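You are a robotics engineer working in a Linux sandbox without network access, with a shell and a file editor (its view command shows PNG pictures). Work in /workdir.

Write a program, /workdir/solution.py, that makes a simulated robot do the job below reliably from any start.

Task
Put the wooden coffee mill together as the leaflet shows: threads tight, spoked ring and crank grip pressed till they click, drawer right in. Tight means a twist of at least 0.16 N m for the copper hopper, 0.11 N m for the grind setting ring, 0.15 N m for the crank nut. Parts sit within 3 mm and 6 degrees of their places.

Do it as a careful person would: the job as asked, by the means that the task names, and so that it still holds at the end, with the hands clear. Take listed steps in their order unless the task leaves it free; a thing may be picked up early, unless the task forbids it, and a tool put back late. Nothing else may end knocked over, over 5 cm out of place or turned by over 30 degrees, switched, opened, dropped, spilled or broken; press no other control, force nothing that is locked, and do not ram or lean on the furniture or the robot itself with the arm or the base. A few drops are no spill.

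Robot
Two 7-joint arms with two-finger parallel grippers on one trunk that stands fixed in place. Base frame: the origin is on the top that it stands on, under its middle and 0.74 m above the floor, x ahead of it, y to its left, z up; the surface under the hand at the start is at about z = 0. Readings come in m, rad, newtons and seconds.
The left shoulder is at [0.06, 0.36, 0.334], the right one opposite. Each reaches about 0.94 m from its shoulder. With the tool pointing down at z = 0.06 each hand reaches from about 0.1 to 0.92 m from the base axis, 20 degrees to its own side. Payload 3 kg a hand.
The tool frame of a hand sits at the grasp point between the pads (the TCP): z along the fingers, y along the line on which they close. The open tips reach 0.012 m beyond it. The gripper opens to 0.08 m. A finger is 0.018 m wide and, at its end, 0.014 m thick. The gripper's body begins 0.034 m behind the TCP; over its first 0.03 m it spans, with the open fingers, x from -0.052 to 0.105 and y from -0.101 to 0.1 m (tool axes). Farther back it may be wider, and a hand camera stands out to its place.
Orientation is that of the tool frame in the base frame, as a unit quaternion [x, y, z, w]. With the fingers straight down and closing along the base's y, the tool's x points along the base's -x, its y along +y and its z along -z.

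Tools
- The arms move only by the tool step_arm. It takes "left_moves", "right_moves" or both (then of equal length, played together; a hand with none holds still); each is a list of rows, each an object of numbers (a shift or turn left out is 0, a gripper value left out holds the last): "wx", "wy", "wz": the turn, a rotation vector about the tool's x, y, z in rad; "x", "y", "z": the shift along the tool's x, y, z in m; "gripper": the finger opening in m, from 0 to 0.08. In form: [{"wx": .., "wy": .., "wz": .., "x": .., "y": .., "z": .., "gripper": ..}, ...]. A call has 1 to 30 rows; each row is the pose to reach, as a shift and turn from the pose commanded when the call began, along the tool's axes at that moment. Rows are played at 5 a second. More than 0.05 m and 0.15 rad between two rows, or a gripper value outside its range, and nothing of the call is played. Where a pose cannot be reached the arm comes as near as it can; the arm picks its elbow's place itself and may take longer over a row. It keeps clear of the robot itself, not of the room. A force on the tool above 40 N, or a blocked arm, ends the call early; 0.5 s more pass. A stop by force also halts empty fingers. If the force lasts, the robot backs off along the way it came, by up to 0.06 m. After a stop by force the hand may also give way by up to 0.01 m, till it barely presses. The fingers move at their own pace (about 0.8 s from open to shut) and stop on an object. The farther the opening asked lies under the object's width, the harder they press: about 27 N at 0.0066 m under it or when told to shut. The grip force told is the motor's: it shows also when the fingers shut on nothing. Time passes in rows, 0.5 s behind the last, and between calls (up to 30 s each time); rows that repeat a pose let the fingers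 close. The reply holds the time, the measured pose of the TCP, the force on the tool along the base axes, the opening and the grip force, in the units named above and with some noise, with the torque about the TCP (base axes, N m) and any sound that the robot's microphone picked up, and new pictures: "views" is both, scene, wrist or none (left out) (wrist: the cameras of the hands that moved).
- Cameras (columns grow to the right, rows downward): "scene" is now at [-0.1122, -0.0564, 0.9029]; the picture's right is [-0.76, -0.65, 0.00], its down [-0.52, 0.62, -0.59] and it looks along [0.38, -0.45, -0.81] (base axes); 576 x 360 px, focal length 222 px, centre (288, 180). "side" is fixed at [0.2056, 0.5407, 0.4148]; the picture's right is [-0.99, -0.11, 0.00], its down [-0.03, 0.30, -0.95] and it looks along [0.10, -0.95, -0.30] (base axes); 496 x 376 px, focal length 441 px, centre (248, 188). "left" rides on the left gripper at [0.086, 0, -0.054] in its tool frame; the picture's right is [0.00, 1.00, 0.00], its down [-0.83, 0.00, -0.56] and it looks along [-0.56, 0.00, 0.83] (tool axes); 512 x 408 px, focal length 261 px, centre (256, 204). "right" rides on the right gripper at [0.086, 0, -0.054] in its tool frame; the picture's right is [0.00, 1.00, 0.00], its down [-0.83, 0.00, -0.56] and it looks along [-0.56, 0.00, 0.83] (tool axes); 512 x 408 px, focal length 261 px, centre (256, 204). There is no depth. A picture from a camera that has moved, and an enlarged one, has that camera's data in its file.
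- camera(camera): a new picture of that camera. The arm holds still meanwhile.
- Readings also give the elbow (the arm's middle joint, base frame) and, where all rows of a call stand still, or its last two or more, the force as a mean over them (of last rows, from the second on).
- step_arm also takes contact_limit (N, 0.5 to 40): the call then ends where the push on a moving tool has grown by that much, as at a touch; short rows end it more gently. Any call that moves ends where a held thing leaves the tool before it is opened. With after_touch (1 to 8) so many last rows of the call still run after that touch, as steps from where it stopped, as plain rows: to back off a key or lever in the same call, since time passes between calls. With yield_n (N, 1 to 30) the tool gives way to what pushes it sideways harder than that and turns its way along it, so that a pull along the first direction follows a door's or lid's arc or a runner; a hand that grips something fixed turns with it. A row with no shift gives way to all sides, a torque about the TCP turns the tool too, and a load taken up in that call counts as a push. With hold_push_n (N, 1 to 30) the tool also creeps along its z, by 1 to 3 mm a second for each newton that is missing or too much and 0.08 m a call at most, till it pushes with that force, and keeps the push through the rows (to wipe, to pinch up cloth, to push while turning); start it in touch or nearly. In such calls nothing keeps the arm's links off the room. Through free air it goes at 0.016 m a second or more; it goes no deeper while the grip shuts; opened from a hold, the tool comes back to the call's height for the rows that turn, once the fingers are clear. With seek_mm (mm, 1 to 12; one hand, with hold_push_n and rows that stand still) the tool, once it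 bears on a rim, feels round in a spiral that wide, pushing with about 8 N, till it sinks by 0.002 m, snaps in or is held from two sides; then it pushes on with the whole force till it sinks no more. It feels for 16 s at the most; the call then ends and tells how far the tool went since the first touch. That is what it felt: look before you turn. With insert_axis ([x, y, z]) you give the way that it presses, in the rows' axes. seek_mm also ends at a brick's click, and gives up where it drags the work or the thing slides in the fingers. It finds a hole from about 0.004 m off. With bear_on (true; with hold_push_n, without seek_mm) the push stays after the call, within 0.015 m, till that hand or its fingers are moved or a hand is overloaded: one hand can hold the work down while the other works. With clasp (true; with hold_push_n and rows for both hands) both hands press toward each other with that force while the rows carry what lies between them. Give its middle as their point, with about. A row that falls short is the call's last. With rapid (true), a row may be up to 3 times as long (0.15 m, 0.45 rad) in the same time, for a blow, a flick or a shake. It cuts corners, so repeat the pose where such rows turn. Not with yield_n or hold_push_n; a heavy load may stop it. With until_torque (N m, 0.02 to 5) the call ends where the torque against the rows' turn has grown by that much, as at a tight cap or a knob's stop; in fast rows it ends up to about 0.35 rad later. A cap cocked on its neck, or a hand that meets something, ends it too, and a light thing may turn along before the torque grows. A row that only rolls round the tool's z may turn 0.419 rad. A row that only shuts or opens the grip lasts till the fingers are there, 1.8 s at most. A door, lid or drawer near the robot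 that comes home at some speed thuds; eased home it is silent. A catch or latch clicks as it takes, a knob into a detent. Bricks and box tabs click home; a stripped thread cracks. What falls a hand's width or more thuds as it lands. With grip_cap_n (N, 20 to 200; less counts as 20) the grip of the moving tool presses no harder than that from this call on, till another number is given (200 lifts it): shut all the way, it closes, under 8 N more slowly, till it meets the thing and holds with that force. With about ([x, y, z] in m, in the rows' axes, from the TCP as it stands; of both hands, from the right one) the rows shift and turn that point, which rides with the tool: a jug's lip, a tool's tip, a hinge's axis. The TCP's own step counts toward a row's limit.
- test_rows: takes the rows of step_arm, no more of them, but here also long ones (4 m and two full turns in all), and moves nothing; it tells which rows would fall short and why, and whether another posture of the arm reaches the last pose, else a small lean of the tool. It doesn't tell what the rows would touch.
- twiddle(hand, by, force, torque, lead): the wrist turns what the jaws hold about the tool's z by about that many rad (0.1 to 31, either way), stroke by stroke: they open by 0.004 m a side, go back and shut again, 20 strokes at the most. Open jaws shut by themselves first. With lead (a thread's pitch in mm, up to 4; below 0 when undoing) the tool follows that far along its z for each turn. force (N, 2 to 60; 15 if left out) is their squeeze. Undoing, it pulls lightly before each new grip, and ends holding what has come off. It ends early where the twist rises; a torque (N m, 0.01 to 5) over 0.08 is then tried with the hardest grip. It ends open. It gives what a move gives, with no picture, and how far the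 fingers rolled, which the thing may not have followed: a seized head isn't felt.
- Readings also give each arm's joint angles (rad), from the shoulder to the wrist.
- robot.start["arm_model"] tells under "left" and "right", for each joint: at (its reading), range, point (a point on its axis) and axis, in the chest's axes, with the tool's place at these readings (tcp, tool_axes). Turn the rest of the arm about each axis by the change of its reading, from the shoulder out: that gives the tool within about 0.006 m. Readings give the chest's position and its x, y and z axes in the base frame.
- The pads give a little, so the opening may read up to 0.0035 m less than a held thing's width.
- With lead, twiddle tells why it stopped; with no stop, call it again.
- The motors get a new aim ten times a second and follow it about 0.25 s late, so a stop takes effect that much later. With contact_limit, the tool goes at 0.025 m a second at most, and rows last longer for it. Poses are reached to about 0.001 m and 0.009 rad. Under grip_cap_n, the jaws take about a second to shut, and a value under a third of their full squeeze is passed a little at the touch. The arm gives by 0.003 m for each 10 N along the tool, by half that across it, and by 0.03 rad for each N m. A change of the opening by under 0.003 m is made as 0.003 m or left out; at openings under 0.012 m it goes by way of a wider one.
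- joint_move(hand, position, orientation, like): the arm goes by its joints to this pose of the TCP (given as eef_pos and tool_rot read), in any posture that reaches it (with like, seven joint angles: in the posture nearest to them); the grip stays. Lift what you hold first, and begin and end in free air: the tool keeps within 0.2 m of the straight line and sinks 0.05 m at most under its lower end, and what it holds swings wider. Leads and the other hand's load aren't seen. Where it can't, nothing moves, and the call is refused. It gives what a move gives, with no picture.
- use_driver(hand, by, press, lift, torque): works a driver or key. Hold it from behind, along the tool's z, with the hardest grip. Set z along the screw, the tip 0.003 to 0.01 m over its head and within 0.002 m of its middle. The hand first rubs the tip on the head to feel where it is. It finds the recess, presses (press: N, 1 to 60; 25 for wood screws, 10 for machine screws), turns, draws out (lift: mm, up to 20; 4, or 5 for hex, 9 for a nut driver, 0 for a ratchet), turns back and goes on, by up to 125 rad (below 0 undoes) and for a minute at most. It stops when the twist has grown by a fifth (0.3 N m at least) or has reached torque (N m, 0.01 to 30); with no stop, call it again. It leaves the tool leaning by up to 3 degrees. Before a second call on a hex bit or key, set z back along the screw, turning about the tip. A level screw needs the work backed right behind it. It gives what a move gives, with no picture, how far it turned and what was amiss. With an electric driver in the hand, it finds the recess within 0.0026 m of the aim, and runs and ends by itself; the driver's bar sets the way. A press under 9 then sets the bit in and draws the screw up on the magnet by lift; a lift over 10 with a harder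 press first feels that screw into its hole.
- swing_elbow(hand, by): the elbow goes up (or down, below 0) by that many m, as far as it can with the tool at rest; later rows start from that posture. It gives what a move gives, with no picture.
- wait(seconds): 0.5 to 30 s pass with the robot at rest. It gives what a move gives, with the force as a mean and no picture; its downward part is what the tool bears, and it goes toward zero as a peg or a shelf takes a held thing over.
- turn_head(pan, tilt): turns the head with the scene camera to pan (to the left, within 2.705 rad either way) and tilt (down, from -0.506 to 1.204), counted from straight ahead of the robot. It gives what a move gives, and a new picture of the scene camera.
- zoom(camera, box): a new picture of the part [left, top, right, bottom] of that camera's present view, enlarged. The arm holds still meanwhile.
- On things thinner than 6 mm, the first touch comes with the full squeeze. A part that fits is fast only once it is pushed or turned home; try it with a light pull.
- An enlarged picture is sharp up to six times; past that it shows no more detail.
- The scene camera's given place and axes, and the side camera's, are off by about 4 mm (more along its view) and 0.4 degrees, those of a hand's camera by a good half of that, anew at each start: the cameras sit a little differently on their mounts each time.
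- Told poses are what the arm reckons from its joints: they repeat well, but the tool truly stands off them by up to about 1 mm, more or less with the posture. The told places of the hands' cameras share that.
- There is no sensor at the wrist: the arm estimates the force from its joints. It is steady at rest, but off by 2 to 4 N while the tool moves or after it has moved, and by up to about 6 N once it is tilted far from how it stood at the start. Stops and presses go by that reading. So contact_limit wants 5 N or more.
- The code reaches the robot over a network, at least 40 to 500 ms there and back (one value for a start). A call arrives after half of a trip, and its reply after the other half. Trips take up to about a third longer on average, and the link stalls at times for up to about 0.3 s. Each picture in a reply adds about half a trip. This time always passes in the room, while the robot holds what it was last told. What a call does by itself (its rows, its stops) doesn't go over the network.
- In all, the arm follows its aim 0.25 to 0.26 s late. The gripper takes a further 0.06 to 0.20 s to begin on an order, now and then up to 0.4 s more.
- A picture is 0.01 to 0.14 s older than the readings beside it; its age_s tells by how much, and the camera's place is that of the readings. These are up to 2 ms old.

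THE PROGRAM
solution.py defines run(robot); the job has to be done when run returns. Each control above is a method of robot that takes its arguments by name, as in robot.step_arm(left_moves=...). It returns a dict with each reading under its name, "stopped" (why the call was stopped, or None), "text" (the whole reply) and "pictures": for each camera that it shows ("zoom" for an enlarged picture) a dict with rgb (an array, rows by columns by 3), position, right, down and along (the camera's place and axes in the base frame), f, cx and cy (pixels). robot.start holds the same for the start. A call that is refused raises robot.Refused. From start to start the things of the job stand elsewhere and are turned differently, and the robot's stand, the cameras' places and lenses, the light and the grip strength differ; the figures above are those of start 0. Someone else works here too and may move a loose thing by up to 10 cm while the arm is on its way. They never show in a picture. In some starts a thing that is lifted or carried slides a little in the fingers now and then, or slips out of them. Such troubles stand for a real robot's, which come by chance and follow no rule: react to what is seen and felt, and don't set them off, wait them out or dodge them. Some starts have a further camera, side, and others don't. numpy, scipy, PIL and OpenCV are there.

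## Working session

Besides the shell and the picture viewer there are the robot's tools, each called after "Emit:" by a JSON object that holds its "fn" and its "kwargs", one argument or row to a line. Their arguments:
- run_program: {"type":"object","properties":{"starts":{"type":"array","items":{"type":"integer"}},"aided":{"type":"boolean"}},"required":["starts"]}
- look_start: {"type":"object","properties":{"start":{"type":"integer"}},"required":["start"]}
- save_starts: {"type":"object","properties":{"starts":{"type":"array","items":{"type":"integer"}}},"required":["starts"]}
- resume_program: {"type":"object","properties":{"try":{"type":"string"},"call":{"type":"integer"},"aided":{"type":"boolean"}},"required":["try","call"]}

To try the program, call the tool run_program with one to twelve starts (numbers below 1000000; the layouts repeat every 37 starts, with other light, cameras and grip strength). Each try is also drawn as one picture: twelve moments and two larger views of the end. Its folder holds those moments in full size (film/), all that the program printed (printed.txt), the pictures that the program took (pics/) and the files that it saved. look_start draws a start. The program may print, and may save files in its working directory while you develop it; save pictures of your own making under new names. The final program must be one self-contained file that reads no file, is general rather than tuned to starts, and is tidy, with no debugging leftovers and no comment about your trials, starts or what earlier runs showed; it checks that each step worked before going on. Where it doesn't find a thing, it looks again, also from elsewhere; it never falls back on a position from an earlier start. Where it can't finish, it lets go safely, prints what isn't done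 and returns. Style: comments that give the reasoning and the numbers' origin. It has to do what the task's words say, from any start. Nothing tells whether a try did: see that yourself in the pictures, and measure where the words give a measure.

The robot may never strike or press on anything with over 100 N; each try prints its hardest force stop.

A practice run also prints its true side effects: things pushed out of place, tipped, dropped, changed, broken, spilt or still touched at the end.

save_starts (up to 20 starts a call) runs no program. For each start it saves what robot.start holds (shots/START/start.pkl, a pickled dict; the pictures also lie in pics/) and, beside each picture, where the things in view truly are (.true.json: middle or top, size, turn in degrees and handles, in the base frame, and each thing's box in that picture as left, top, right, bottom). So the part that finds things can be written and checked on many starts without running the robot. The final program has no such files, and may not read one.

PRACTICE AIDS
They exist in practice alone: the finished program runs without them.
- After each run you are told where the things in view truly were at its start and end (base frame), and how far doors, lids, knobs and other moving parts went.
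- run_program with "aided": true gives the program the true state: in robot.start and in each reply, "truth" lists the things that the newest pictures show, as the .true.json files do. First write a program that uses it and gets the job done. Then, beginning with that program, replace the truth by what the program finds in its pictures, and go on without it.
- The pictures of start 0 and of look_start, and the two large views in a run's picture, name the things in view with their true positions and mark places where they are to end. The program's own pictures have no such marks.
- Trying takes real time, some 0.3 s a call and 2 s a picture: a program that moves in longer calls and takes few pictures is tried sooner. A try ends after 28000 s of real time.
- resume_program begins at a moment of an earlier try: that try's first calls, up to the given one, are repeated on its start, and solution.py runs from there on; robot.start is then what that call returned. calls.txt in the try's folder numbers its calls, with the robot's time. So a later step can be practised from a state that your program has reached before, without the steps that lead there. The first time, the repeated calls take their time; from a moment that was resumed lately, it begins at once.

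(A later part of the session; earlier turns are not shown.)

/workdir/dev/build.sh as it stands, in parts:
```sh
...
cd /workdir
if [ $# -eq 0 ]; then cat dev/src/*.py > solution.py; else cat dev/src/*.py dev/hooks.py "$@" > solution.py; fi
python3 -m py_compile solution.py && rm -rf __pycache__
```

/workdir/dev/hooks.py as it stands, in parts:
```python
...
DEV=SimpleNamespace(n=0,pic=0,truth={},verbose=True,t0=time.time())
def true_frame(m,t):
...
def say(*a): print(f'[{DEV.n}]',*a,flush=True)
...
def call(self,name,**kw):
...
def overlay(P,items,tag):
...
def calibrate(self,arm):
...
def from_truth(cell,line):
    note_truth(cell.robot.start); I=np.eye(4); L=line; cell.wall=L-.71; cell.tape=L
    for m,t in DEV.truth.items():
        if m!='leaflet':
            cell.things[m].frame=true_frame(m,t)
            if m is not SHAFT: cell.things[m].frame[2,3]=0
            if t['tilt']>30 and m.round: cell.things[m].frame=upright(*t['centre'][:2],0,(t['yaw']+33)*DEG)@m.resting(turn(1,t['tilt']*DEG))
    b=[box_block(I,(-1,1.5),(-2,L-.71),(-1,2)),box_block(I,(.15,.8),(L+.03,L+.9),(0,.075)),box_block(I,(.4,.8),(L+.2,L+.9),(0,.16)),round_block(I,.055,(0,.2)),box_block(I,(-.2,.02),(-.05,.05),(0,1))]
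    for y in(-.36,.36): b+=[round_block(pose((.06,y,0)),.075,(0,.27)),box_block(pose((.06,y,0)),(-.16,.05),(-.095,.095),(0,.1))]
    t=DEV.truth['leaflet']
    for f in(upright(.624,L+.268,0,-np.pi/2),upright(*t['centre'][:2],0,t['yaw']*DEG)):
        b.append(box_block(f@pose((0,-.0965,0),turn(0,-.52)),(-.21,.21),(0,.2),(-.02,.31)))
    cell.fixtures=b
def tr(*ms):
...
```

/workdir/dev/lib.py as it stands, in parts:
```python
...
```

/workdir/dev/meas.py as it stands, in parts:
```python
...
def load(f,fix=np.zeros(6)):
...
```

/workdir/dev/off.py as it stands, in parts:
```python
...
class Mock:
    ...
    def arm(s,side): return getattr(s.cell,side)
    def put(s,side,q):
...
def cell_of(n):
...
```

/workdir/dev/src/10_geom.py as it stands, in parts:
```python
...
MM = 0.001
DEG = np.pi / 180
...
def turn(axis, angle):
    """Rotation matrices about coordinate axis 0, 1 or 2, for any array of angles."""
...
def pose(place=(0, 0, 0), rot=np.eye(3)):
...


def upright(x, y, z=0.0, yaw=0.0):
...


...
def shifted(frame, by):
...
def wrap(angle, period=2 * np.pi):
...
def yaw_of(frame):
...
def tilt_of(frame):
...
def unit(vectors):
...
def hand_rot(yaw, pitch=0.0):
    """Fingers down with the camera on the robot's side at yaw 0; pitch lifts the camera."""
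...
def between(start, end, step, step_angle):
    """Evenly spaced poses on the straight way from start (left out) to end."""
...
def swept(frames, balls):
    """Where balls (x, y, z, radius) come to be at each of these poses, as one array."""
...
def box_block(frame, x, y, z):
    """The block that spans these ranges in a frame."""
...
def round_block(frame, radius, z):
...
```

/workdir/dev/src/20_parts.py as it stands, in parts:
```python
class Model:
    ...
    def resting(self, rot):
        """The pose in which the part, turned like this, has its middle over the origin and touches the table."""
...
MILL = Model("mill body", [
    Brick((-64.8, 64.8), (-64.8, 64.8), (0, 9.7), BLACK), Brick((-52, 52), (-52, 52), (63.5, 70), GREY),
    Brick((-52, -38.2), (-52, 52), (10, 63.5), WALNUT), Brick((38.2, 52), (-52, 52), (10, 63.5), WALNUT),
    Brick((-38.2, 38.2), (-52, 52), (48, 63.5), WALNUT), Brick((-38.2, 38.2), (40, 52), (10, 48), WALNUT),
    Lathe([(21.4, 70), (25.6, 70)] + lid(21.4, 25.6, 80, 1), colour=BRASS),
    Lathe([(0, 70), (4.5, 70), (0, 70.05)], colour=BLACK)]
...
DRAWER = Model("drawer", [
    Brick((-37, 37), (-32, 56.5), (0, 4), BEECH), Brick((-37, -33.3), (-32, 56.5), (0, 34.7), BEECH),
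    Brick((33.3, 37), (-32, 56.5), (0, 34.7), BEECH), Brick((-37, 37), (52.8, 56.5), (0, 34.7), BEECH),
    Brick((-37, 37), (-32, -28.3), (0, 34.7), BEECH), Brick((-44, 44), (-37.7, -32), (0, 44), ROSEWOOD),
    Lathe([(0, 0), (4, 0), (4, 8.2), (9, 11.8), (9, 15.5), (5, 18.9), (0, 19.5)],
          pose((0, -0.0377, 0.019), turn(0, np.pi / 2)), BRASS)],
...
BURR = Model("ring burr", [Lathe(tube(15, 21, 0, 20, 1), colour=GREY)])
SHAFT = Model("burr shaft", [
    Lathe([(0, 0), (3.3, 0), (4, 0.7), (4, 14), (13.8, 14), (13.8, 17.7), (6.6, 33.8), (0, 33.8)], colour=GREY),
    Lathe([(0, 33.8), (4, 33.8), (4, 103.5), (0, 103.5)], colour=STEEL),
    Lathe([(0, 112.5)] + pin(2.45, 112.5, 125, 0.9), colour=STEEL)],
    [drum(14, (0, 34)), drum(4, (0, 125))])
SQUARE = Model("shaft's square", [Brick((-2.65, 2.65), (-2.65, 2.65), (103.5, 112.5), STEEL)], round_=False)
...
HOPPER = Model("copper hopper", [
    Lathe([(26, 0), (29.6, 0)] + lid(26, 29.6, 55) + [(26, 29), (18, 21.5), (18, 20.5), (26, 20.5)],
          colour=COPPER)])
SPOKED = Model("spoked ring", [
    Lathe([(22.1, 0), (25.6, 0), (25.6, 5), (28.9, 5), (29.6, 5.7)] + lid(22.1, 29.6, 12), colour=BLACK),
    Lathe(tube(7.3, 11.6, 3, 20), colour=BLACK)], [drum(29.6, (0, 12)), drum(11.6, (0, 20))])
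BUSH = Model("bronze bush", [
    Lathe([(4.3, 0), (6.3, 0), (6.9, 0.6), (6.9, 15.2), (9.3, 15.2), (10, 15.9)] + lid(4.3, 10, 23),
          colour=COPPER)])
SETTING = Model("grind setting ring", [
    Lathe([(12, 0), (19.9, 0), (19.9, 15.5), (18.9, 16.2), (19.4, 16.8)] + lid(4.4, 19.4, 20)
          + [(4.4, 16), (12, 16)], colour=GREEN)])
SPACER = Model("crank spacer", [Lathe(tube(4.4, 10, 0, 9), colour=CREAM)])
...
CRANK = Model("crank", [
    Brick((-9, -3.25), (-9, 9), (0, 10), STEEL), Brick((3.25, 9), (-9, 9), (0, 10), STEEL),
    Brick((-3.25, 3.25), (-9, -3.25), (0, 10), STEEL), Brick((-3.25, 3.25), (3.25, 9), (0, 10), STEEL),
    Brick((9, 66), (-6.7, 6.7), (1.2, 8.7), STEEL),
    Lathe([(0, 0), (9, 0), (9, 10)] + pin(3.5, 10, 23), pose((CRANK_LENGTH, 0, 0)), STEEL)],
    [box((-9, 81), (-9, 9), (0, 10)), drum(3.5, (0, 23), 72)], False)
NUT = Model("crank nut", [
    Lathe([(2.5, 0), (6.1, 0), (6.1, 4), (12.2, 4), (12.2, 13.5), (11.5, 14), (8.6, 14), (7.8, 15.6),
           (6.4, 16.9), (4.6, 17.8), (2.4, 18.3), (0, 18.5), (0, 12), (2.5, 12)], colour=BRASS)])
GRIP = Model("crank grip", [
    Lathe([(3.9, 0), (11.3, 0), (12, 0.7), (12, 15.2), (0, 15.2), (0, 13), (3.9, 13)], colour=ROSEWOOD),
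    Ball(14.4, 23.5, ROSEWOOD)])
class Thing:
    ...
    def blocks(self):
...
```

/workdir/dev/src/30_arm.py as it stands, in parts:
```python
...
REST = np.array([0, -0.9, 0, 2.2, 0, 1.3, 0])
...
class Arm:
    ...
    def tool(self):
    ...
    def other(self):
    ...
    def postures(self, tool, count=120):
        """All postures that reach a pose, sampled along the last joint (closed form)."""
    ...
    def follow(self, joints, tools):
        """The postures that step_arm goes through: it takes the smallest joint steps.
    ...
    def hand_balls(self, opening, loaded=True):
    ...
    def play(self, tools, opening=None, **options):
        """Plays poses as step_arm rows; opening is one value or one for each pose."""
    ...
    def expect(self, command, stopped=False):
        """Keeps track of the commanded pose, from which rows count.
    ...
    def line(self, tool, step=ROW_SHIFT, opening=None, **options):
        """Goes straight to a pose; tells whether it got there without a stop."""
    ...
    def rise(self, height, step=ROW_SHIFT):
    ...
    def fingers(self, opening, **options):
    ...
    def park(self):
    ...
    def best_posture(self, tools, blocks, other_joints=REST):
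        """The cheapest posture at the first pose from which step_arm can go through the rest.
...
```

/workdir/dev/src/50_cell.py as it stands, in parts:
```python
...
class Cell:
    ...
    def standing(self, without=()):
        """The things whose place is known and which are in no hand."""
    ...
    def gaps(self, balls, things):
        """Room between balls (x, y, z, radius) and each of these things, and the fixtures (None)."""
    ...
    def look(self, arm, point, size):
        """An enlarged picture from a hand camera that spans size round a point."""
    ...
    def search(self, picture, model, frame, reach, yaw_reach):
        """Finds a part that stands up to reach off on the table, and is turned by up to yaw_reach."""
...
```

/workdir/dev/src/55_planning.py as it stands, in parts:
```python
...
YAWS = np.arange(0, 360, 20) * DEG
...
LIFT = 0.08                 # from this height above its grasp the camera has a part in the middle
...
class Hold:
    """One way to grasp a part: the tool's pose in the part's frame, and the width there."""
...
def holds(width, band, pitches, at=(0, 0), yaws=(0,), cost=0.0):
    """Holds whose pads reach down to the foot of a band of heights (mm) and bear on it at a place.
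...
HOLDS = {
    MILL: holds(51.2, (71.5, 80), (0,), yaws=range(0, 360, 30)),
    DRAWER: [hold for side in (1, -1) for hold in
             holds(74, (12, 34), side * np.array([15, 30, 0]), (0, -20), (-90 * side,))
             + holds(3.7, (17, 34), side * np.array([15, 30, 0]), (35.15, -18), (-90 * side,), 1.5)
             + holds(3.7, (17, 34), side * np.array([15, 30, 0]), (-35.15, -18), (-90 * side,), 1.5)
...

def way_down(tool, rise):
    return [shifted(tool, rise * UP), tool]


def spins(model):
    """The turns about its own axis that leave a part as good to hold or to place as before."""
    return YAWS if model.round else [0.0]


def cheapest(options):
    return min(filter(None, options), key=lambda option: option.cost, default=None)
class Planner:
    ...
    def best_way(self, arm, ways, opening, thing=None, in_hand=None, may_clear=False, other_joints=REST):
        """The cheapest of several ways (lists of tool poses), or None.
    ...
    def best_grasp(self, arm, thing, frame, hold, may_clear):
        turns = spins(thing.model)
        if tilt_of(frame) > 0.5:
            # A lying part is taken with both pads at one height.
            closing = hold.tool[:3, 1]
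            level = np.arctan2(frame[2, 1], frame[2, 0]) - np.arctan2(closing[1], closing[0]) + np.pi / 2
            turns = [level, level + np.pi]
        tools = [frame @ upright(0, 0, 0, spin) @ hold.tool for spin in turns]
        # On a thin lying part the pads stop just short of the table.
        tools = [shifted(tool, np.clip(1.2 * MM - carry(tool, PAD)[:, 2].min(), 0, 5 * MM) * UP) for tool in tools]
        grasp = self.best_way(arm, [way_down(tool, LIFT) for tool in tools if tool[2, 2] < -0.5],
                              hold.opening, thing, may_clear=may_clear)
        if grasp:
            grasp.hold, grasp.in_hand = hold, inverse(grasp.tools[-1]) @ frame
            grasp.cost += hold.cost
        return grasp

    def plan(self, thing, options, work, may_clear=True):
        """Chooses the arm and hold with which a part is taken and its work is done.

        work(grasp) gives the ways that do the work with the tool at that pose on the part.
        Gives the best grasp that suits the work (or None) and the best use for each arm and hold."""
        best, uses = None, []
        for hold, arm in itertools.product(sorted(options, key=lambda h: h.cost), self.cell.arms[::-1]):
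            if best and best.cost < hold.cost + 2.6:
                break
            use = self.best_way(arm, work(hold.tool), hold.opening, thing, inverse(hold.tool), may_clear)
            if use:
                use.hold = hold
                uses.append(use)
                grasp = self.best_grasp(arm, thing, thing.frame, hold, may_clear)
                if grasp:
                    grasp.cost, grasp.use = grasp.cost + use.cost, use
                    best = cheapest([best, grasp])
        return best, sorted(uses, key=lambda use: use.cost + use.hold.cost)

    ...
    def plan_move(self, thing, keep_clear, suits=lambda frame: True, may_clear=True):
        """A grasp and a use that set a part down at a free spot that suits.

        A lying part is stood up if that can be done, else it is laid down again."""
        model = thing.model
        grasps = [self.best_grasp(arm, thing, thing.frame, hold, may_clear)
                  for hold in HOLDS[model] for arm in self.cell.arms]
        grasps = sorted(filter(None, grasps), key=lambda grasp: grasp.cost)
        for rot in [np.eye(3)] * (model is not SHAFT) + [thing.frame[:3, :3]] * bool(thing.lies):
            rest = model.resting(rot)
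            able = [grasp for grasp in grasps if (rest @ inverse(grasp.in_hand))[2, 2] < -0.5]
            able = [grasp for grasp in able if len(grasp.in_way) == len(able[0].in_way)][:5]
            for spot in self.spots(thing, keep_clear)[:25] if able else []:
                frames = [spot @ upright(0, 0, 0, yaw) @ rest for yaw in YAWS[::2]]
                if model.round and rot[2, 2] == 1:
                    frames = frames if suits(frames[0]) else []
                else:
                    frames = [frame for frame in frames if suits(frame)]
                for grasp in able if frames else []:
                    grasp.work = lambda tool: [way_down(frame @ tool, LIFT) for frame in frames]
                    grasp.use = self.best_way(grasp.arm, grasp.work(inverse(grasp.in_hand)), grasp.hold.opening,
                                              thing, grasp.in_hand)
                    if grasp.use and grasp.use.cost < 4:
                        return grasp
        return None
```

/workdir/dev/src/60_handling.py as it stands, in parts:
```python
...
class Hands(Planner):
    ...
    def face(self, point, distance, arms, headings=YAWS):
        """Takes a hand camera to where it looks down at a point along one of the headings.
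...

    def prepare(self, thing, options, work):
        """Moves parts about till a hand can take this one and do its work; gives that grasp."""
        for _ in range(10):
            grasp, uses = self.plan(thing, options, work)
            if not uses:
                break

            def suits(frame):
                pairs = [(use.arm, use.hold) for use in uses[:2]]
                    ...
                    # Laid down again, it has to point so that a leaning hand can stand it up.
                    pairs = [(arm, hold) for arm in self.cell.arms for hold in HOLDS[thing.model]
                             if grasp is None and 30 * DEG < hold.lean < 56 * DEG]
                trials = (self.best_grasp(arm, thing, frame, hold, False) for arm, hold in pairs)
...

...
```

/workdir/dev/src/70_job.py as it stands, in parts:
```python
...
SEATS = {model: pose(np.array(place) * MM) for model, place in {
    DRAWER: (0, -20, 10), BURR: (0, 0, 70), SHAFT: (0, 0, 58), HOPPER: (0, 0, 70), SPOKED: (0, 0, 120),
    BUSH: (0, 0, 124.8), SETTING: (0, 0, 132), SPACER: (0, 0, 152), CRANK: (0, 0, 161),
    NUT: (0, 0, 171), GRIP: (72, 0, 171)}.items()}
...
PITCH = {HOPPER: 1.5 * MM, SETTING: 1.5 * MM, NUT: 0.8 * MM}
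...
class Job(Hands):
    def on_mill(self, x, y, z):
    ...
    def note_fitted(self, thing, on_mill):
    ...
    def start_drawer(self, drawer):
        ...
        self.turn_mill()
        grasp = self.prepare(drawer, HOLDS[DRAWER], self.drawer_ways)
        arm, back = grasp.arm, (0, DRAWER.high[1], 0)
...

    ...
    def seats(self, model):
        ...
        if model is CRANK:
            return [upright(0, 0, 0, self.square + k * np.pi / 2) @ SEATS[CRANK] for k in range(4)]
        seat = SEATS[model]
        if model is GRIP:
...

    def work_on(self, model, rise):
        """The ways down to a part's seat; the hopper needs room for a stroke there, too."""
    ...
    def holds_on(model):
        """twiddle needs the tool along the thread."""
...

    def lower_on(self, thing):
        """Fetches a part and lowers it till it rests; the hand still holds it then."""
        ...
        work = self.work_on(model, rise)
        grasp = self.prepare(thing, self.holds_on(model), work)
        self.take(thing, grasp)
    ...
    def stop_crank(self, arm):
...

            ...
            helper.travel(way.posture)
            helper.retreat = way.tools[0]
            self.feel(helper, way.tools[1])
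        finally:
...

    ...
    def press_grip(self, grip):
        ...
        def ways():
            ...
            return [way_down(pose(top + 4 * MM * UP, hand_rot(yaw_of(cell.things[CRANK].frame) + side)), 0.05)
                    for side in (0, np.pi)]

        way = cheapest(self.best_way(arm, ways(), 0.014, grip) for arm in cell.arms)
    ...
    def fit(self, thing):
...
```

```bash
cd /workdir/dev; sleep 45; grep -hE 'RESULT|post' /tmp/fa.txt | tail -6; cat > t4.py <<'E'
from off import *
DEV.verbose=False
for n in map(int,sys.argv[1:]):
  c=cell_of(n); j=Job(c); j.square=0
  for m in list(SEATS)[:-1]: j.note_fitted(c.things[m],SEATS[m])
  for A in c.arms:
    for a in c.arms: c.robot.put(a.side,REST); 
    c.reply=dict(c.robot.state)
    h=HOLDS[NUT][0]
    w=j.best_way(A,j.work_on(NUT,.02)(h.tool),h.opening,c.things[NUT])
    q=A.follow(w.posture,between(w.tools[0],w.tools[1],.01,.1))[0][-1,0]; c.robot.put(A.side,q); c.reply=dict(c.robot.state); H=A.other
    c.fixtures.append(round_block(pose(A.tool[:3,3]),.116,(0.027,0.15))); blocks=c.blocks()
    print('start',n,'nut by',A.side,q,'mill',c.mill.frame[:2,3])
    for down in (0,15):
      for roll in (0,90,180,270):
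        row=''
        for hd in np.arange(0,360,20):
            rot=hand_rot(hd*DEG,(90-down)*DEG)@turn(2,roll*DEG); inward=unit(rot[:,2]*(1,1,0)); tool=pose(j.on_mill(0,0,163)-.075*inward,rot)
            ok=len(H.postures(tool))>0
            g=min(c.gaps(swept([tool],H.hand_balls(0)),c.standing()).values())
            b=H.best_posture([shifted(tool,-.06*inward),tool],blocks,q) if ok and g>.002 else None
            row+=' %4.1f'%b[0] if b else '   ik' if not ok else ' hand' if g<=.002 else '    -'
        print(down,'%3d'%roll,row)
    c.fixtures.pop()
E
python3 t4.py 3 5
```

```text
[226] post left cost 2.7 [ 0.75 -0.63  0.17] 0.984807753012208
RESULT 5 FAIL Trouble('no hand can take the crank grip to its place') 43s
[224] post left cost 2.4 [-0.17 -0.98 -0.  ] 1.0
RESULT 7 FAIL Trouble('no hand can take the crank grip to its place') 38s
[209] post left cost 2.4 [-0.17 -0.98 -0.  ] 1.0
RESULT 8 ok 32s 261 calls
start 3 nut by left [ 0.83  0.37  0.11  1.97 -0.05  0.81 -0.62] mill [ 0.42 -0.13]
0   0  hand hand hand hand    -    -    -    -    -    -    -    -    - hand hand hand hand hand
0  90  hand hand hand hand hand hand hand hand hand hand hand hand hand hand hand hand hand hand
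0 180  hand hand hand hand    -    -    -    -    -    -    -    -    - hand hand hand hand hand
0 270  hand hand hand hand hand hand hand hand hand hand hand hand hand hand hand hand hand hand
15   0  hand hand hand hand hand hand hand hand hand hand hand hand hand hand hand hand hand hand
15  90  hand hand hand hand hand hand hand hand hand hand hand hand hand hand hand hand hand hand
15 180  hand hand hand hand hand hand hand hand hand hand hand hand hand hand hand hand hand hand
15 270  hand hand hand hand hand hand hand hand hand hand hand hand hand hand hand hand hand hand
start 3 nut by right [-0.67 -0.33  1.28  2.6   0.5   0.7   1.79] mill [ 0.42 -0.13]
0   0    ik hand hand hand    -    -  2.6  2.7    -    -    -    -   ik   ik   ik   ik   ik   ik
0  90    ik hand hand hand hand hand hand hand hand hand hand hand   ik   ik   ik   ik   ik   ik
0 180    ik hand hand hand  1.8  1.9  3.8  3.0    -    -    -    -   ik   ik   ik   ik   ik   ik
0 270    ik hand hand hand hand hand hand hand hand hand hand hand   ik   ik   ik   ik   ik   ik
15   0    ik hand hand hand hand hand   ik hand hand hand hand hand hand   ik   ik   ik   ik   ik
15  90    ik hand hand hand hand hand   ik hand hand hand hand hand hand   ik   ik   ik   ik   ik
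15 180    ik hand hand hand hand hand   ik hand hand hand hand hand hand   ik   ik   ik   ik   ik
15 270    ik hand hand hand hand hand   ik hand hand hand hand hand hand   ik   ik   ik   ik   ikTraceback (most recent call last):
  File "/workdir/dev/t4.py", line 11, in <module>
    q=A.follow(w.posture,between(w.tools[0],w.tools[1],.01,.1))[0][-1,0]; c.robot.put(A.side,q); c.reply=dict(c.robot.state); H=A.other
               ^^^^^^^^^
AttributeError: 'NoneType' object has no attribute 'posture'
```

```bash
cd /workdir/dev; for n in 0 5 7; do sed -n "/=== start $n\$/,/RESULT/p" /tmp/fa.txt | tail -4 | cut -c1-170; done;  for n in 20 21 23 26 27 31; do sed -n "/=== start $n\$/,/RESULT/p" /tmp/fb.txt | tail -4 | cut -c1-170; done; python3 tile.py 1 lay1.png
```

```text
[167] plan spoked ring right cost 2.2+1.1 w23 pitch 35 in way [] uses [('r', 1.1)] 0.4s
[180] plan bronze bush None uses [('r', 0.8), ('r', 1.7), ('r', 0.8)] 2.3s
[180]   move bronze bush None [ 0.41 -0.5 ] -> None 0.0s
RESULT 0 FAIL Trouble('no hand can take the bronze bush to its place') 34s
[226] post left cost 2.7 [ 0.75 -0.63  0.17] 0.984807753012208
[243] plan crank grip None uses [('r', 0.4), ('r', 0.5), ('r', 0.7)] 2.7s
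[243]   move crank grip None [ 0.24 -0.14] -> None 0.1s
RESULT 5 FAIL Trouble('no hand can take the crank grip to its place') 43s
[224] post left cost 2.4 [-0.17 -0.98 -0.  ] 1.0
[240] plan crank grip None uses [('l', 0.7), ('r', 1.1), ('l', 0.8)] 2.7s
[240]   move crank grip None [ 0.13 -0.02] -> None 0.1s
RESULT 7 FAIL Trouble('no hand can take the crank grip to its place') 38s
=== start 20
[9] plan drawer None uses [('l', 4.3), ('l', 5.4), ('l', 4.2)] 1.5s
[9]   move drawer None [ 0.23 -0.49] -> None 1.6s
RESULT 20 FAIL Trouble('no hand can take the drawer to its place') 11s
[220] post left cost 2.4 [-0.17 -0.98 -0.  ] 1.0
[238] plan crank grip None uses [('r', 0.7), ('l', 0.7), ('r', 0.7)] 2.1s
[238]   move crank grip None [0.2  0.15] -> None 0.1s
RESULT 21 FAIL Trouble('no hand can take the crank grip to its place') 32s
[204] plan crank left cost 2.6+1.0 w18 pitch 0 in way [] uses [('r', 0.7), ('l', 1.0), ('r', 1.0)] 0.3s
[218] plan crank nut None uses [('r', 1.0), ('l', 1.1)] 0.3s
[218]   move crank nut None [0.21 0.16] -> None 0.5s
RESULT 23 FAIL Trouble('no hand can take the crank nut to its place') 38s
[244] post left cost 2.4 [-0.17 -0.98 -0.  ] 1.0
[250] plan crank grip None uses [('r', 0.4), ('r', 0.4), ('l', 0.7)] 2.5s
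[250]   move crank grip None [0.14 0.16] -> None 0.1s
RESULT 26 FAIL Trouble('no hand can take the crank grip to its place') 40s
=== start 27
[0] plan drawer left cost 4.0+3.5 w74 pitch 15 in way ['crank'] uses [('l', 3.4), ('l', 3.5), ('l', 3.6)] 0.7s
[0]   move crank None [ 0.3  -0.18] -> None 0.0s
RESULT 27 FAIL Trouble('no hand can take the drawer to its place') 1s
=== start 31
[0] plan drawer left cost 8.1+3.5 w4 pitch 0 in way ['crank'] uses [('l', 3.4), ('l', 3.6), ('l', 3.7)] 3.0s
[0]   move crank None [ 0.29 -0.07] -> None 0.0s
RESULT 31 FAIL Trouble('no hand can take the drawer to its place') 4s
```

View /workdir/dev/lay1.png

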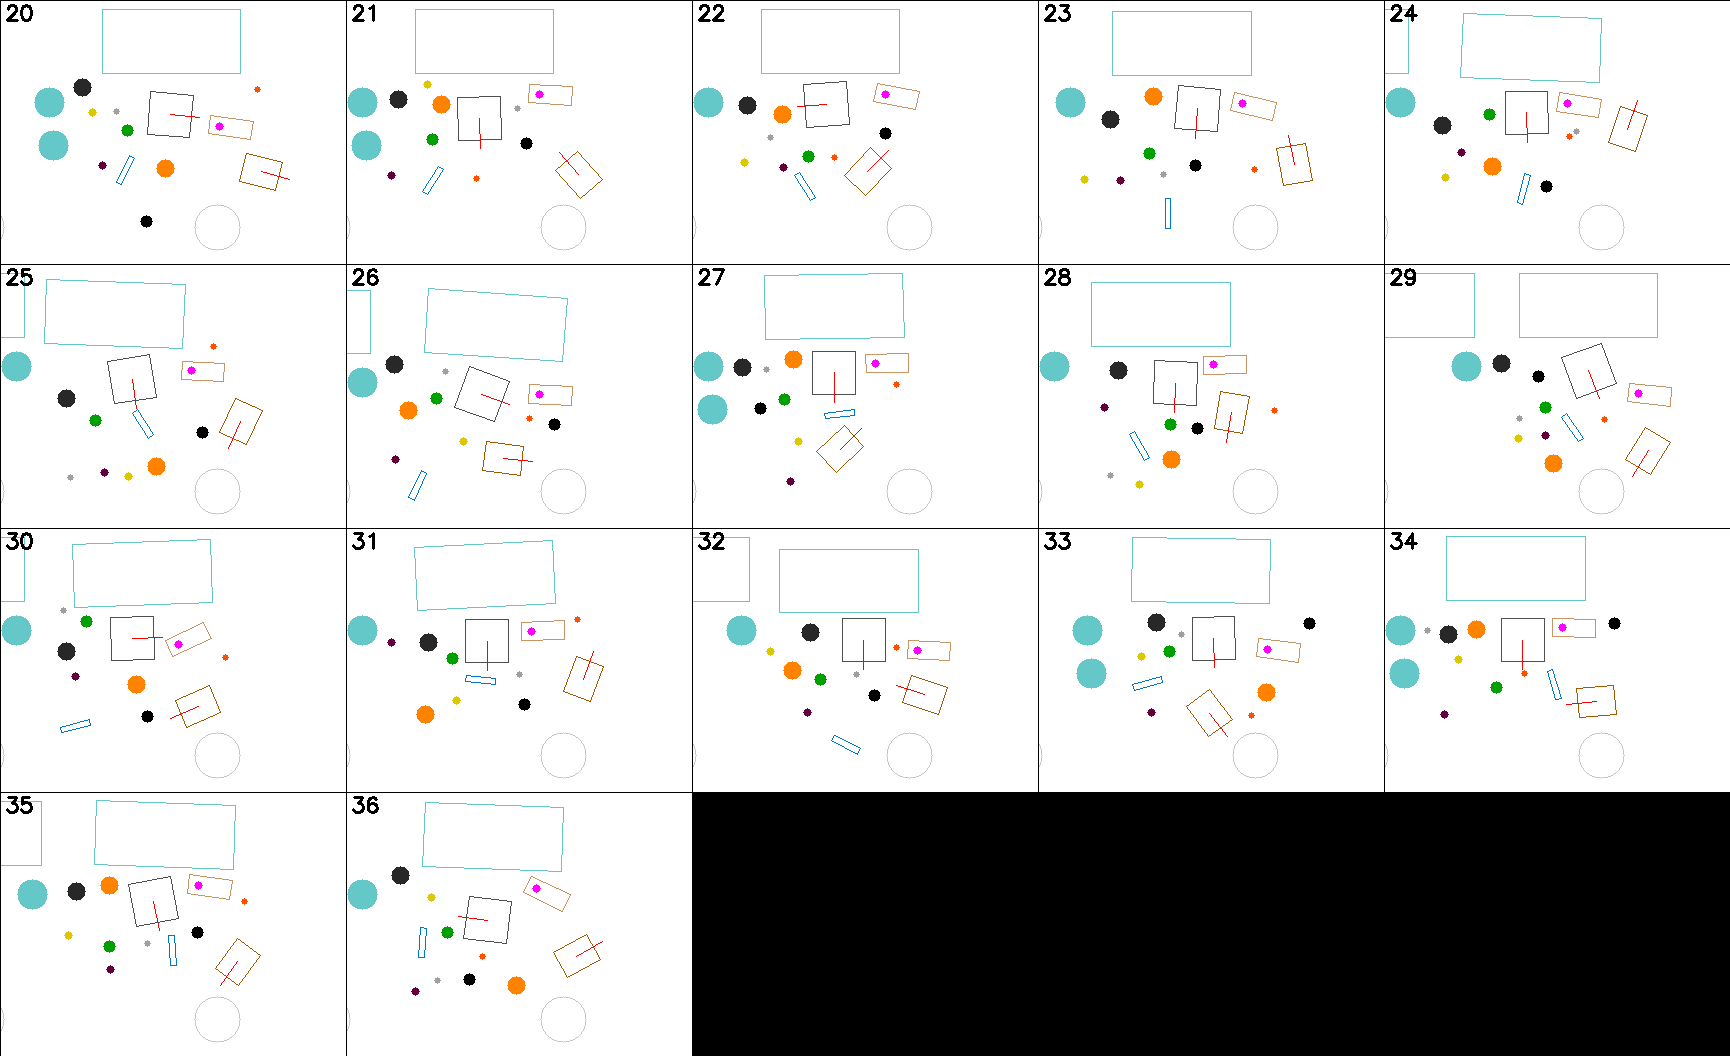

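```bash
cd /workdir; python3 - <<'E'
p='dev/src/55_planning.py'; s=open(p).read()
s=s.replace('''def way_down(tool, rise):''','''# Holds that only serve to put a part elsewhere: the crank by its pin, a lying part by its ends.
SPARE_HOLDS = {model: [Hold(pose((0, -0.003, model.height / 2), turn(0, -np.pi / 2) @ turn(2, side)),
                            model.height, 2.0) for side in (0, np.pi)]
               for model in (BURR, HOPPER, BUSH, SETTING, SPACER, NUT, GRIP)}
SPARE_HOLDS[CRANK] = holds(7, (11, 23), (0, 20), (72, 0), range(0, 360, 30), 2.0)


def way_down(tool, rise):''')
s=s.replace("for hold in HOLDS[model] for arm in self.cell.arms]","for hold in HOLDS[model] + SPARE_HOLDS.get(model, []) for arm in self.cell.arms]")
s=s.replace('''        turns = spins(thing.model)
        if tilt_of(frame) > 0.5:
            # A lying part is taken with both pads at one height.
            closing = hold.tool[:3, 1]
            level = np.arctan2(frame[2, 1], frame[2, 0]) - np.arctan2(closing[1], closing[0]) + np.pi / 2
            turns = [level, level + np.pi]
        tools = [frame @ upright(0, 0, 0, spin) @ hold.tool for spin in turns]
''','''        # The pads have to be at one height; a lying round part is counted round from its top.
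        first = np.arctan2(frame[2, 1], frame[2, 0]) if tilt_of(frame) > 0.5 else 0
        turns = first + YAWS if thing.model.round else [0]
        tools = [frame @ upright(0, 0, 0, spin) @ hold.tool for spin in turns]
        tools = [tool for tool in tools if tool[2, 2] < -0.5 and abs(tool[2, 1]) < 0.25]
''').replace("[way_down(tool, LIFT) for tool in tools if tool[2, 2] < -0.5],\n                              hold.opening","[way_down(tool, LIFT) for tool in tools], hold.opening")
s=s.replace('''def spins(model):
    """The turns about its own axis that leave a part as good to hold or to place as before."""
    return YAWS if model.round else [0.0]


''','')
s=s.replace("pose((0, -0.003, model.height / 2), turn(0, -np.pi / 2) @ turn(2, side))","pose((0.003, 0, model.height / 2), turn(1, -np.pi / 2) @ turn(2, side))").replace("for side in (0, np.pi)]\n               for model in (BURR","for side in (np.pi / 2, -np.pi / 2)]\n               for model in (BURR")
s=s.replace("def plan(self, thing, options, work, may_clear=True):","def plan(self, thing, options, work, arms, may_clear=True):").replace("key=lambda h: h.cost), self.cell.arms[::-1]):","key=lambda h: h.cost), arms[::-1]):")
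open(p,'w').write(s)
p='dev/src/60_handling.py'; s=open(p).read()
s=s.replace("def prepare(self, thing, options, work):","def prepare(self, thing, options, work, arms):").replace("self.plan(thing, options, work)","self.plan(thing, options, work, arms)")
s=s.replace("for hold in HOLDS[thing.model]\n","for hold in HOLDS[thing.model]\n")
open(p,'w').write(s)
p='dev/src/70_job.py'; s=open(p).read()
s=s.replace("self.prepare(drawer, HOLDS[DRAWER], self.drawer_ways)","self.prepare(drawer, HOLDS[DRAWER], self.drawer_ways, self.cell.arms)")
s=s.replace("self.prepare(thing, self.holds_on(model), work)","self.prepare(thing, self.holds_on(model), work, self.arms_for(model))")
s=s.replace('''    def lower_on(self''','''    def arms_for(self, model):
        """Only the left hand has room to lie level at the crank, so the right one turns the nut."""
        return [self.cell.right] if model is NUT else self.cell.arms

    def lower_on(self''')
s=s.replace('''            return [upright(0, 0, 0, self.square + k * np.pi / 2) @ SEATS[CRANK] for k in range(4)]
''','''            # Any side of the square will do for now that leaves the left free for the stopping hand.
            seats = [upright(0, 0, 0, self.square + k * np.pi / 2) @ SEATS[CRANK] for k in range(4)]
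            return [seat for seat in seats if (self.cell.mill.frame @ seat)[1, 0] < 0.3]
''').replace("            helper.retreat = way.tools[0]\n","")
open(p,'w').write(s)
p='dev/hooks.py'; s=open(p).read()
s=s.replace("box_block(I,(.15,.8),(L+.03,L+.9),(0,.075)),","box_block(I,(.25,.5),(L+.025,L+.9),(0,.075)),box_block(I,(.15,.8),(L+.18,L+.9),(0,.075)),")
open(p,'w').write(s)
E
cat > dev/x9.py <<'E'
def state(c,tag):
    c.call('camera',camera='scene')
    say(tag,[(m.name.split()[-1],DEV.truth[m]['yaw'],DEV.truth[m]['tilt'],DEV.truth[m]['foot_top_z']) for m in(MILL,HOPPER,SPOKED,SETTING,SHAFT,CRANK,NUT,GRIP)])
def probe(a,n=8):
    def rd(tag):
        r=a.play([a.command]*4); say('   ',tag,'yaw %.2f'%(yaw_of(a.tool)/DEG),'Tz',r[a.side+'_wrist_torque'][2],'F',r[a.side+'_wrist_force'],'w %.1f'%(a.width*1e3),'grip',r[a.side+'_finger_force'])
    a.fingers(a.hold.opening); a.line(a.command@upright(0,0,0,-.3)); a.line(a.command@upright(0,0,0,.1)); rd('open'); rd('open'); a.fingers(0,grip_cap_n=200); rd('shut'); rd('shut')
    for k in range(n):
        a.play([a.command@upright(0,0,0,.03)]); rd('roll')
    rd('stay'); state(a.cell,'probed'); a.fingers(a.hold.opening); rd('open'); rd('open')
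_tw=Job.twiddle
def twiddle(s,arm,torque):
    for k in range(4):
        r=s.cell.call('twiddle',hand=arm.side,by=31,force=15,torque=torque,lead=PITCH[arm.load.model]/MM); arm.expect(arm.tool,True); state(s.cell,'tw')
        if r['fingers rolled']<29: break
    probe(arm)
Job.twiddle=twiddle
_sq=Job.see_square
def see_square(s):
    P,f=_sq(s); overlay(P,[(SQUARE,f)],'square'); say('square',wrap(yaw_of(f),np.pi/2)/DEG,f[:3,3]*1e3,'pic',DEV.pic); state(s.cell,'sq')
Job.see_square=see_square
def run(robot):
    DEV.verbose=False
    try:
        c=Cell(robot); j=Job(c); from_truth(c,.167)
        for a in c.arms: a.other.park(); c.calibrate(a)
        for m in list(SEATS)[2:]:
            say('=====',m.name)
            for k in range(4):
                th=c.things[m]
                try:
                    if th.lies:
                        a=j.face(th.middle,.2,c.arms); P=c.look(a,th.middle,th.model.size+.04); th.frame,sh=c.search(P,m,th.frame,.012,np.pi)
                    j.fit(th); break
                except Trouble as e:
                    say('TROUBLE',e); c.call('camera',camera='left'); c.call('camera',camera='right'); c.call('camera',camera='scene'); tr(m)
                    if any(a.load for a in c.arms) or k==3 or th in c.fitted: raise
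                    t=DEV.truth[m]; th.frame=true_frame(m,t)
                    if m is not SHAFT: th.frame[2,3]=0
                    if t['tilt']>30: th.frame=upright(*t['centre'][:2])@m.resting(turn(1,t['tilt']*DEG))
                    for a in c.arms:
                        if a.tool[2,3]<.08: a.fingers(min(a.width+.04,.08)); a.rise(.08)
            if m in(NUT,GRIP): state(c,'done')
        for a in c.arms: a.park()
    except Exception: traceback.print_exc(file=__import__('sys').stdout)
    state(c,'end'); print('.'*700)
E
cd dev; (timeout 300 python3 feas.py 3 0 27 > /tmp/fa.txt 2>&1 &) ; timeout 300 python3 feas.py 25 21 > /tmp/fb.txt 2>&1; sleep 15; grep -hE 'RESULT|post|MOCK|unknown|Error' /tmp/fa.txt /tmp/fb.txt | cut -c1-200; cd ..; dev/build.sh dev/x9.py
```

```text
[233] post left cost 2.5 [-0.17 -0.98 -0.  ] 1.0
RESULT 3 ok 48s 274 calls
RESULT 0 FAIL Trouble('no hand can take the bronze bush to its place') 36s
[225] post left cost 2.4 [-0.17 -0.98 -0.  ] 1.0
RESULT 25 ok 44s 261 calls
[222] post left cost 2.4 [-0.17 -0.98 -0.  ] 1.0
RESULT 21 ok 42s 280 calls
```

Emit:
{"fn": "run_program", "kwargs": {
  "starts": [3,25,21],
  "aided": true
}}

```text
start 3: the program ran to its end; ended at 864 s after 370 calls; force stops 0; side effects: none; picture: runs/029_start3/film.png
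truly, at the start (base frame, m): wooden coffee mill middle [0.423, -0.133, 0.04], turned -91.0 degrees; grounds drawer middle [0.288, -0.41, 0.022], turned 168.0 degrees; ring burr middle [0.102, -0.19, 0.01], turned -41.0 degrees; burr shaft middle [0.431, -0.3, 0.066], turned -89.0 degrees; bronze bush middle [0.262, -0.236, 0.012], turned -160.0 degrees; crank spacer middle [0.317, -0.221, 0.004], turned -138.0 degrees; mill crank middle [0.252, 0.01, 0.012], turned 62.0 degrees; copper hopper middle [0.218, -0.117, 0.028], turned 55.0 degrees; spoked bearing ring middle [0.418, 0.107, 0.01], turned -141.0 degrees; grind setting ring middle [0.299, -0.097, 0.01], turned -91.0 degrees; crank nut middle [0.395, -0.01, 0.009], turned 109.0 degrees; crank grip middle [0.326, 0.115, 0.014], turned -128.0 degrees; shaft holder middle [0.432, -0.335, 0.014], turned -89.0 degrees; leaflet middle [0.614, -0.078, 0.133], turned -89.0 degrees; mesh filter middle [0.44, 0.25, 0.032], turned -90.0 degrees; teal dripper middle [0.31, 0.239, 0.033], turned -90.0 degrees
truly, at the end (base frame, m): wooden coffee mill middle [0.423, -0.133, 0.04], turned -95.0 degrees; grounds drawer middle [0.288, -0.41, 0.022], turned 168.0 degrees; ring burr middle [0.102, -0.19, 0.01], turned -41.0 degrees; burr shaft middle [0.423, -0.133, 0.121], turned -179.0 degrees; bronze bush middle [0.422, -0.133, 0.137], turned -117.0 degrees; crank spacer middle [0.423, -0.133, 0.157], turned 65.0 degrees; mill crank middle [0.423, -0.171, 0.169], turned -89.0 degrees; copper hopper middle [0.423, -0.133, 0.098], turned 106.0 degrees; spoked bearing ring middle [0.423, -0.133, 0.13], turned 163.0 degrees; grind setting ring middle [0.423, -0.133, 0.142], turned -114.0 degrees; crank nut middle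 [0.422, -0.134, 0.183], turned 100.0 degrees; crank grip middle [0.326, 0.115, 0.014], turned -128.0 degrees; leaflet middle [0.614, -0.078, 0.133], turned -89.0 degrees; shaft holder middle [0.432, -0.335, 0.014], turned -89.0 degrees; mesh filter middle [0.44, 0.25, 0.032], turned -90.0 degrees
3 Tz 0.22 F [-3.0, -0.3, -1.9] w 38.9 grip 0.0
[303]   fit033 mill at [ 423.53 -133.52   -0.1 ] yaw -94.8 tilt 0.0 share 0.81
[304]   fit034 crank at [ 424.03 -133.36  160.36] yaw 101.7 tilt 2.7 share 0.74
[307]   fit035 mill at [ 423.73 -133.47   -0.48] yaw -94.6 tilt 0.0 share 0.73
[316]   fit036 mill at [ 423.85 -133.82   -0.72] yaw -94.8 tilt 0.0 share 0.78
[317]   fit037 crank at [ 424.91 -133.9   160.38] yaw -101.8 tilt 2.9 share 0.75
[323]   fit038 mill at [ 421.93 -133.1    -0.36] yaw -94.6 tilt 0.0 share 0.80
[332]   fit039 mill at [ 423.66 -133.58   -0.45] yaw -94.8 tilt 0.0 share 0.78
[333]   fit040 crank at [ 424.53 -133.71  160.42] yaw -101.0 tilt 1.6 share 0.71
[339]   fit041 mill at [ 421.71 -133.4     0.18] yaw -94.7 tilt 0.0 share 0.80
[348]   fit042 mill at [ 423.48 -133.61   -0.58] yaw -94.8 tilt 0.0 share 0.80
[349]   fit043 crank at [ 424.24 -133.87  160.66] yaw -97.1 tilt 0.9 share 0.64
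[355]   fit044 mill at [ 421.81 -133.34    0.33] yaw -94.7 tilt 0.0 share 0.81
[361] TROUBLE the crank does not point as in the leaflet
[364]   truth crank nut ([0.422, -0.134, 0.183], 100.0, 1, [0.174, 0.193])
Traceback (most recent call last):
  File "solution.py", line 2039, in run
    j.fit(th); break
    ~~~~~^^^^
  File "solution.py", line 1898, in fit
    self.aim_crank()
    ~~~~~~~~~~~~~~^^
  File "solution.py", line 1846, in aim_crank
    raise Trouble("the crank does not point as in the leaflet")
<run_path>.Trouble: the crank does not point as in the leaflet
[365] end [('body', -95.0, 0, [0.0, 0.08]), ('hopper', 106.0, 0, [0.07, 0.125]), ('ring', 163.0, 0, [0.12, 0.14]), ('ring', -114.0, 0, [0.132, 0.152]), ('shaft', -179.0, 1, [0.058, 0.183]), ('crank', -89.0, 8, [0.151, 0.186]), ('nut', 100.0, 1, [0.174, 0.193]), ('grip', -128.0, 84, [-0.008, 0.036])]
............................................................................................................................................................................................................................................................................................................................................................................................................................................................................................................................................................................................................................................................................................................................

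start 25: the program ran to its end; ended at 511 s after 226 calls; force stops 3, the hardest at 44 N; side effects: none; picture: runs/029_start25/film.png
truly, at the start (base frame, m): wooden coffee mill middle [0.401, -0.1, 0.04], turned -81.0 degrees; grounds drawer middle [0.272, -0.43, 0.022], turned -115.0 degrees; ring burr middle [0.238, -0.315, 0.01], turned -62.0 degrees; burr shaft middle [0.426, -0.28, 0.066], turned -93.0 degrees; bronze bush middle [0.5, -0.348, 0.012], turned 38.0 degrees; crank spacer middle [0.104, 0.087, 0.004], turned 101.0 degrees; mill crank middle [0.265, -0.134, 0.012], turned -147.0 degrees; copper hopper middle [0.136, -0.175, 0.028], turned -111.0 degrees; spoked bearing ring middle [0.341, 0.1, 0.01], turned -60.0 degrees; grind setting ring middle [0.275, 0.011, 0.01], turned -68.0 degrees; crank nut middle [0.105, -0.088, 0.009], turned -110.0 degrees; crank grip middle [0.118, -0.016, 0.014], turned -30.0 degrees; leaflet middle [0.598, -0.048, 0.133], turned -92.0 degrees; shaft holder middle [0.424, -0.315, 0.014], turned -93.0 degrees; mesh filter middle [0.44, 0.25, 0.032], turned -90.0 degrees; leaflet middle [0.624, 0.435, 0.133], turned -90.0 degrees
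truly, at the end (base frame, m): wooden coffee mill middle [0.398, -0.1, 0.04], turned -82.0 degrees; grounds drawer middle [0.272, -0.43, 0.022], turned -115.0 degrees; ring burr middle [0.238, -0.315, 0.01], turned -62.0 degrees; burr shaft middle [0.399, -0.1, 0.121], turned -83.0 degrees; bronze bush middle [0.398, -0.1, 0.137], turned -79.0 degrees; crank spacer middle [0.408, -0.108, 0.162], turned -123.0 degrees; mill crank middle [0.265, -0.134, 0.012], turned -147.0 degrees; copper hopper middle [0.398, -0.1, 0.098], turned -102.0 degrees; spoked bearing ring middle [0.398, -0.1, 0.13], turned 81.0 degrees; grind setting ring middle [0.398, -0.1, 0.142], turned -97.0 degrees; crank nut middle [0.105, -0.088, 0.009], turned -110.0 degrees; crank grip middle [0.118, -0.016, 0.014], turned -30.0 degrees; leaflet middle [0.598, -0.048, 0.133], turned -92.0 degrees; shaft holder middle [0.423, -0.315, 0.014], turned -92.0 degrees; mesh filter middle [0.44, 0.25, 0.032], turned -90.0 degrees; teal dripper middle [0.31, 0.239, 0.033], turned -90.0 degrees
 readings are from after the stop); the commanded pose is now the measured one
[210] TROUBLE the right arm was stopped on its way
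[213]   truth crank spacer ([0.411, -0.109, 0.162], -122.0, 90, [0.149, 0.174])
[214] joint_move r {} [ 429.  -115.4  143.9] F [0.5, 0.6, 3.5] T [-0.1, -0.17, 0.09] w 34.2 | stopped (right hand): the force on the tool passed its limit at 44 N (the readings are from after the stop); the commanded pose is now the measured one
[214] TROUBLE the right arm was stopped on its way
[217]   truth crank spacer ([0.41, -0.109, 0.162], -122.0, 90, [0.149, 0.174])
[219] joint_move r {} [ 432.5 -115.2  145.3] F [-0.7, 0.8, 1.5] T [-0.08, -0.2, 0.06] w 34.4 | stopped (right hand): the force on the tool passed its limit at 40 N (the readings are from after the stop); the commanded pose is now the measured one
[219] TROUBLE the right arm was stopped on its way
[222]   truth crank spacer ([0.408, -0.108, 0.162], -123.0, 90, [0.149, 0.174])
Traceback (most recent call last):
  File "solution.py", line 2038, in run
    a=j.face(th.middle,.2,c.arms); P=c.look(a,th.middle,th.model.size+.04); th.frame,sh=c.search(P,m,th.frame,.012,np.pi)
  File "solution.py", line 1381, in face
    self.go(way)
    ~~~~~~~^^^^^
  File "solution.py", line 1346, in go
    way.arm.travel(way.posture)
    ~~~~~~~~~~~~~~^^^^^^^^^^^^^
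  File "solution.py", line 762, in travel
    raise Trouble(f"the {self.side} arm was stopped on its way")
<run_path>.Trouble: the right arm was stopped on its way
[223] end [('body', -82.0, 0, [0.0, 0.08]), ('hopper', -102.0, 0, [0.07, 0.125]), ('ring', 81.0, 0, [0.12, 0.14]), ('ring', -97.0, 0, [0.132, 0.152]), ('shaft', -83.0, 0, [0.058, 0.183]), ('crank', -147.0, 0, [0.0, 0.023]), ('nut', -110.0, 0, [0.0, 0.019]), ('grip', -30.0, 84, [-0.008, 0.036])]
............................................................................................................................................................................................................................................................................................................................................................................................................................................................................................................................................................................................................................................................................................................................

start 21: the program ran to its end; ended at 102 s after 53 calls; force stops 1, the hardest at 40 N; side effects: mill hopper is still touched; picture: runs/029_start21/film.png
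truly, at the start (base frame, m): wooden coffee mill middle [0.391, -0.104, 0.04], turned -88.0 degrees; grounds drawer middle [0.22, -0.406, 0.022], turned 132.0 degrees; ring burr middle [0.316, -0.246, 0.01], turned 23.0 degrees; burr shaft middle [0.464, -0.285, 0.066], turned -93.0 degrees; bronze bush middle [0.209, -0.095, 0.012], turned 47.0 degrees; crank spacer middle [0.421, -0.219, 0.004], turned -179.0 degrees; mill crank middle [0.203, 0.037, 0.012], turned -33.0 degrees; copper hopper middle [0.432, 0.01, 0.028], turned -88.0 degrees; spoked bearing ring middle [0.447, 0.141, 0.01], turned -65.0 degrees; grind setting ring middle [0.328, 0.038, 0.01], turned -80.0 degrees; crank nut middle [0.494, 0.052, 0.009], turned 176.0 degrees; crank grip middle [0.218, 0.162, 0.014], turned -6.0 degrees; leaflet middle [0.624, -0.12, 0.133], turned -90.0 degrees; mesh filter middle [0.44, 0.25, 0.032], turned -90.0 degrees; shaft holder middle [0.463, -0.32, 0.014], turned -93.0 degrees; teal dripper middle [0.31, 0.239, 0.033], turned -90.0 degrees
truly, at the end (base frame, m): wooden coffee mill middle [0.391, -0.104, 0.04], turned -88.0 degrees; grounds drawer middle [0.22, -0.406, 0.022], turned 132.0 degrees; ring burr middle [0.316, -0.246, 0.01], turned 23.0 degrees; burr shaft middle [0.391, -0.104, 0.121], turned -88.0 degrees; bronze bush middle [0.209, -0.095, 0.012], turned 47.0 degrees; mill crank middle [0.203, 0.037, 0.012], turned -33.0 degrees; copper hopper middle [0.709, -0.008, 0.519], turned -147.0 degrees; spoked bearing ring middle [0.447, 0.141, 0.01], turned -65.0 degrees; grind setting ring middle [0.328, 0.038, 0.01], turned -80.0 degrees; crank nut middle [0.494, 0.052, 0.009], turned 176.0 degrees; crank grip middle [0.218, 0.162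, 0.014], turned -6.0 degrees
w -87.8 tilt 0.0 share 0.93
[35] step_arm r {'contact_limit': 7.0} [ 390.8 -103.3  154.5] F [-2.4, -0.2, -0.6] T [0.0, -0.2, 0.19] w 7.6 | stopped in row 15 (right hand): touch
[36] step_arm r {'contact_limit': 7.0} [ 390.7 -103.2  154.5] F [-1.2, -0.5, -0.2] T [0.03, -0.21, 0.15] w 7.6 | stopped in row 3 (right hand): touch
[38] ===== copper hopper
[38] plan copper hopper left cost 2.5+1.5 w59 pitch 40 in way [] uses [('l', 1.5), ('r', 1.5)] 1.1s
[42]   fit010 copper hopper at [433.11   9.07  -0.5 ] yaw -88.0 tilt 0.0 share 0.86
[47] joint_move l {} [696.2   0.2 530.6] F [-0.8, 3.9, -3.4] T [-0.35, -0.09, -0.21] w 58.3 | stopped (left hand): the force on the tool passed its limit at 40 N (the readings are from after the stop); the commanded pose is now the measured one
[47] TROUBLE the left arm was stopped on its way
[50]   truth copper hopper ([0.709, -0.008, 0.519], -147.0, 67, [0.47, 0.569])
Traceback (most recent call last):
  File "solution.py", line 2039, in run
    j.fit(th); break
    ~~~~~^^^^
  File "solution.py", line 1882, in fit
    arm = self.lower_on(thing)
  File "solution.py", line 1687, in lower_on
    way = self.bring(arm, work)
  File "solution.py", line 1457, in bring
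    self.go(way)
    ~~~~~~~^^^^^
  File "solution.py", line 1346, in go
    way.arm.travel(way.posture)
    ~~~~~~~~~~~~~~^^^^^^^^^^^^^
  File "solution.py", line 762, in travel
    raise Trouble(f"the {self.side} arm was stopped on its way")
<run_path>.Trouble: the left arm was stopped on its way
[51] end [('body', -88.0, 0, [0.0, 0.08]), ('hopper', -147.0, 67, [0.47, 0.569]), ('ring', -65.0, 0, [0.0, 0.02]), ('ring', -80.0, 0, [0.0, 0.02]), ('shaft', -88.0, 0, [0.058, 0.183]), ('crank', -33.0, 0, [0.0, 0.023]), ('nut', 176.0, 0, [0.0, 0.019]), ('grip', -6.0, 84, [-0.008, 0.036])]
............................................................................................................................................................................................................................................................................................................................................................................................................................................................................................................................................................................................................................................................................................................................
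```

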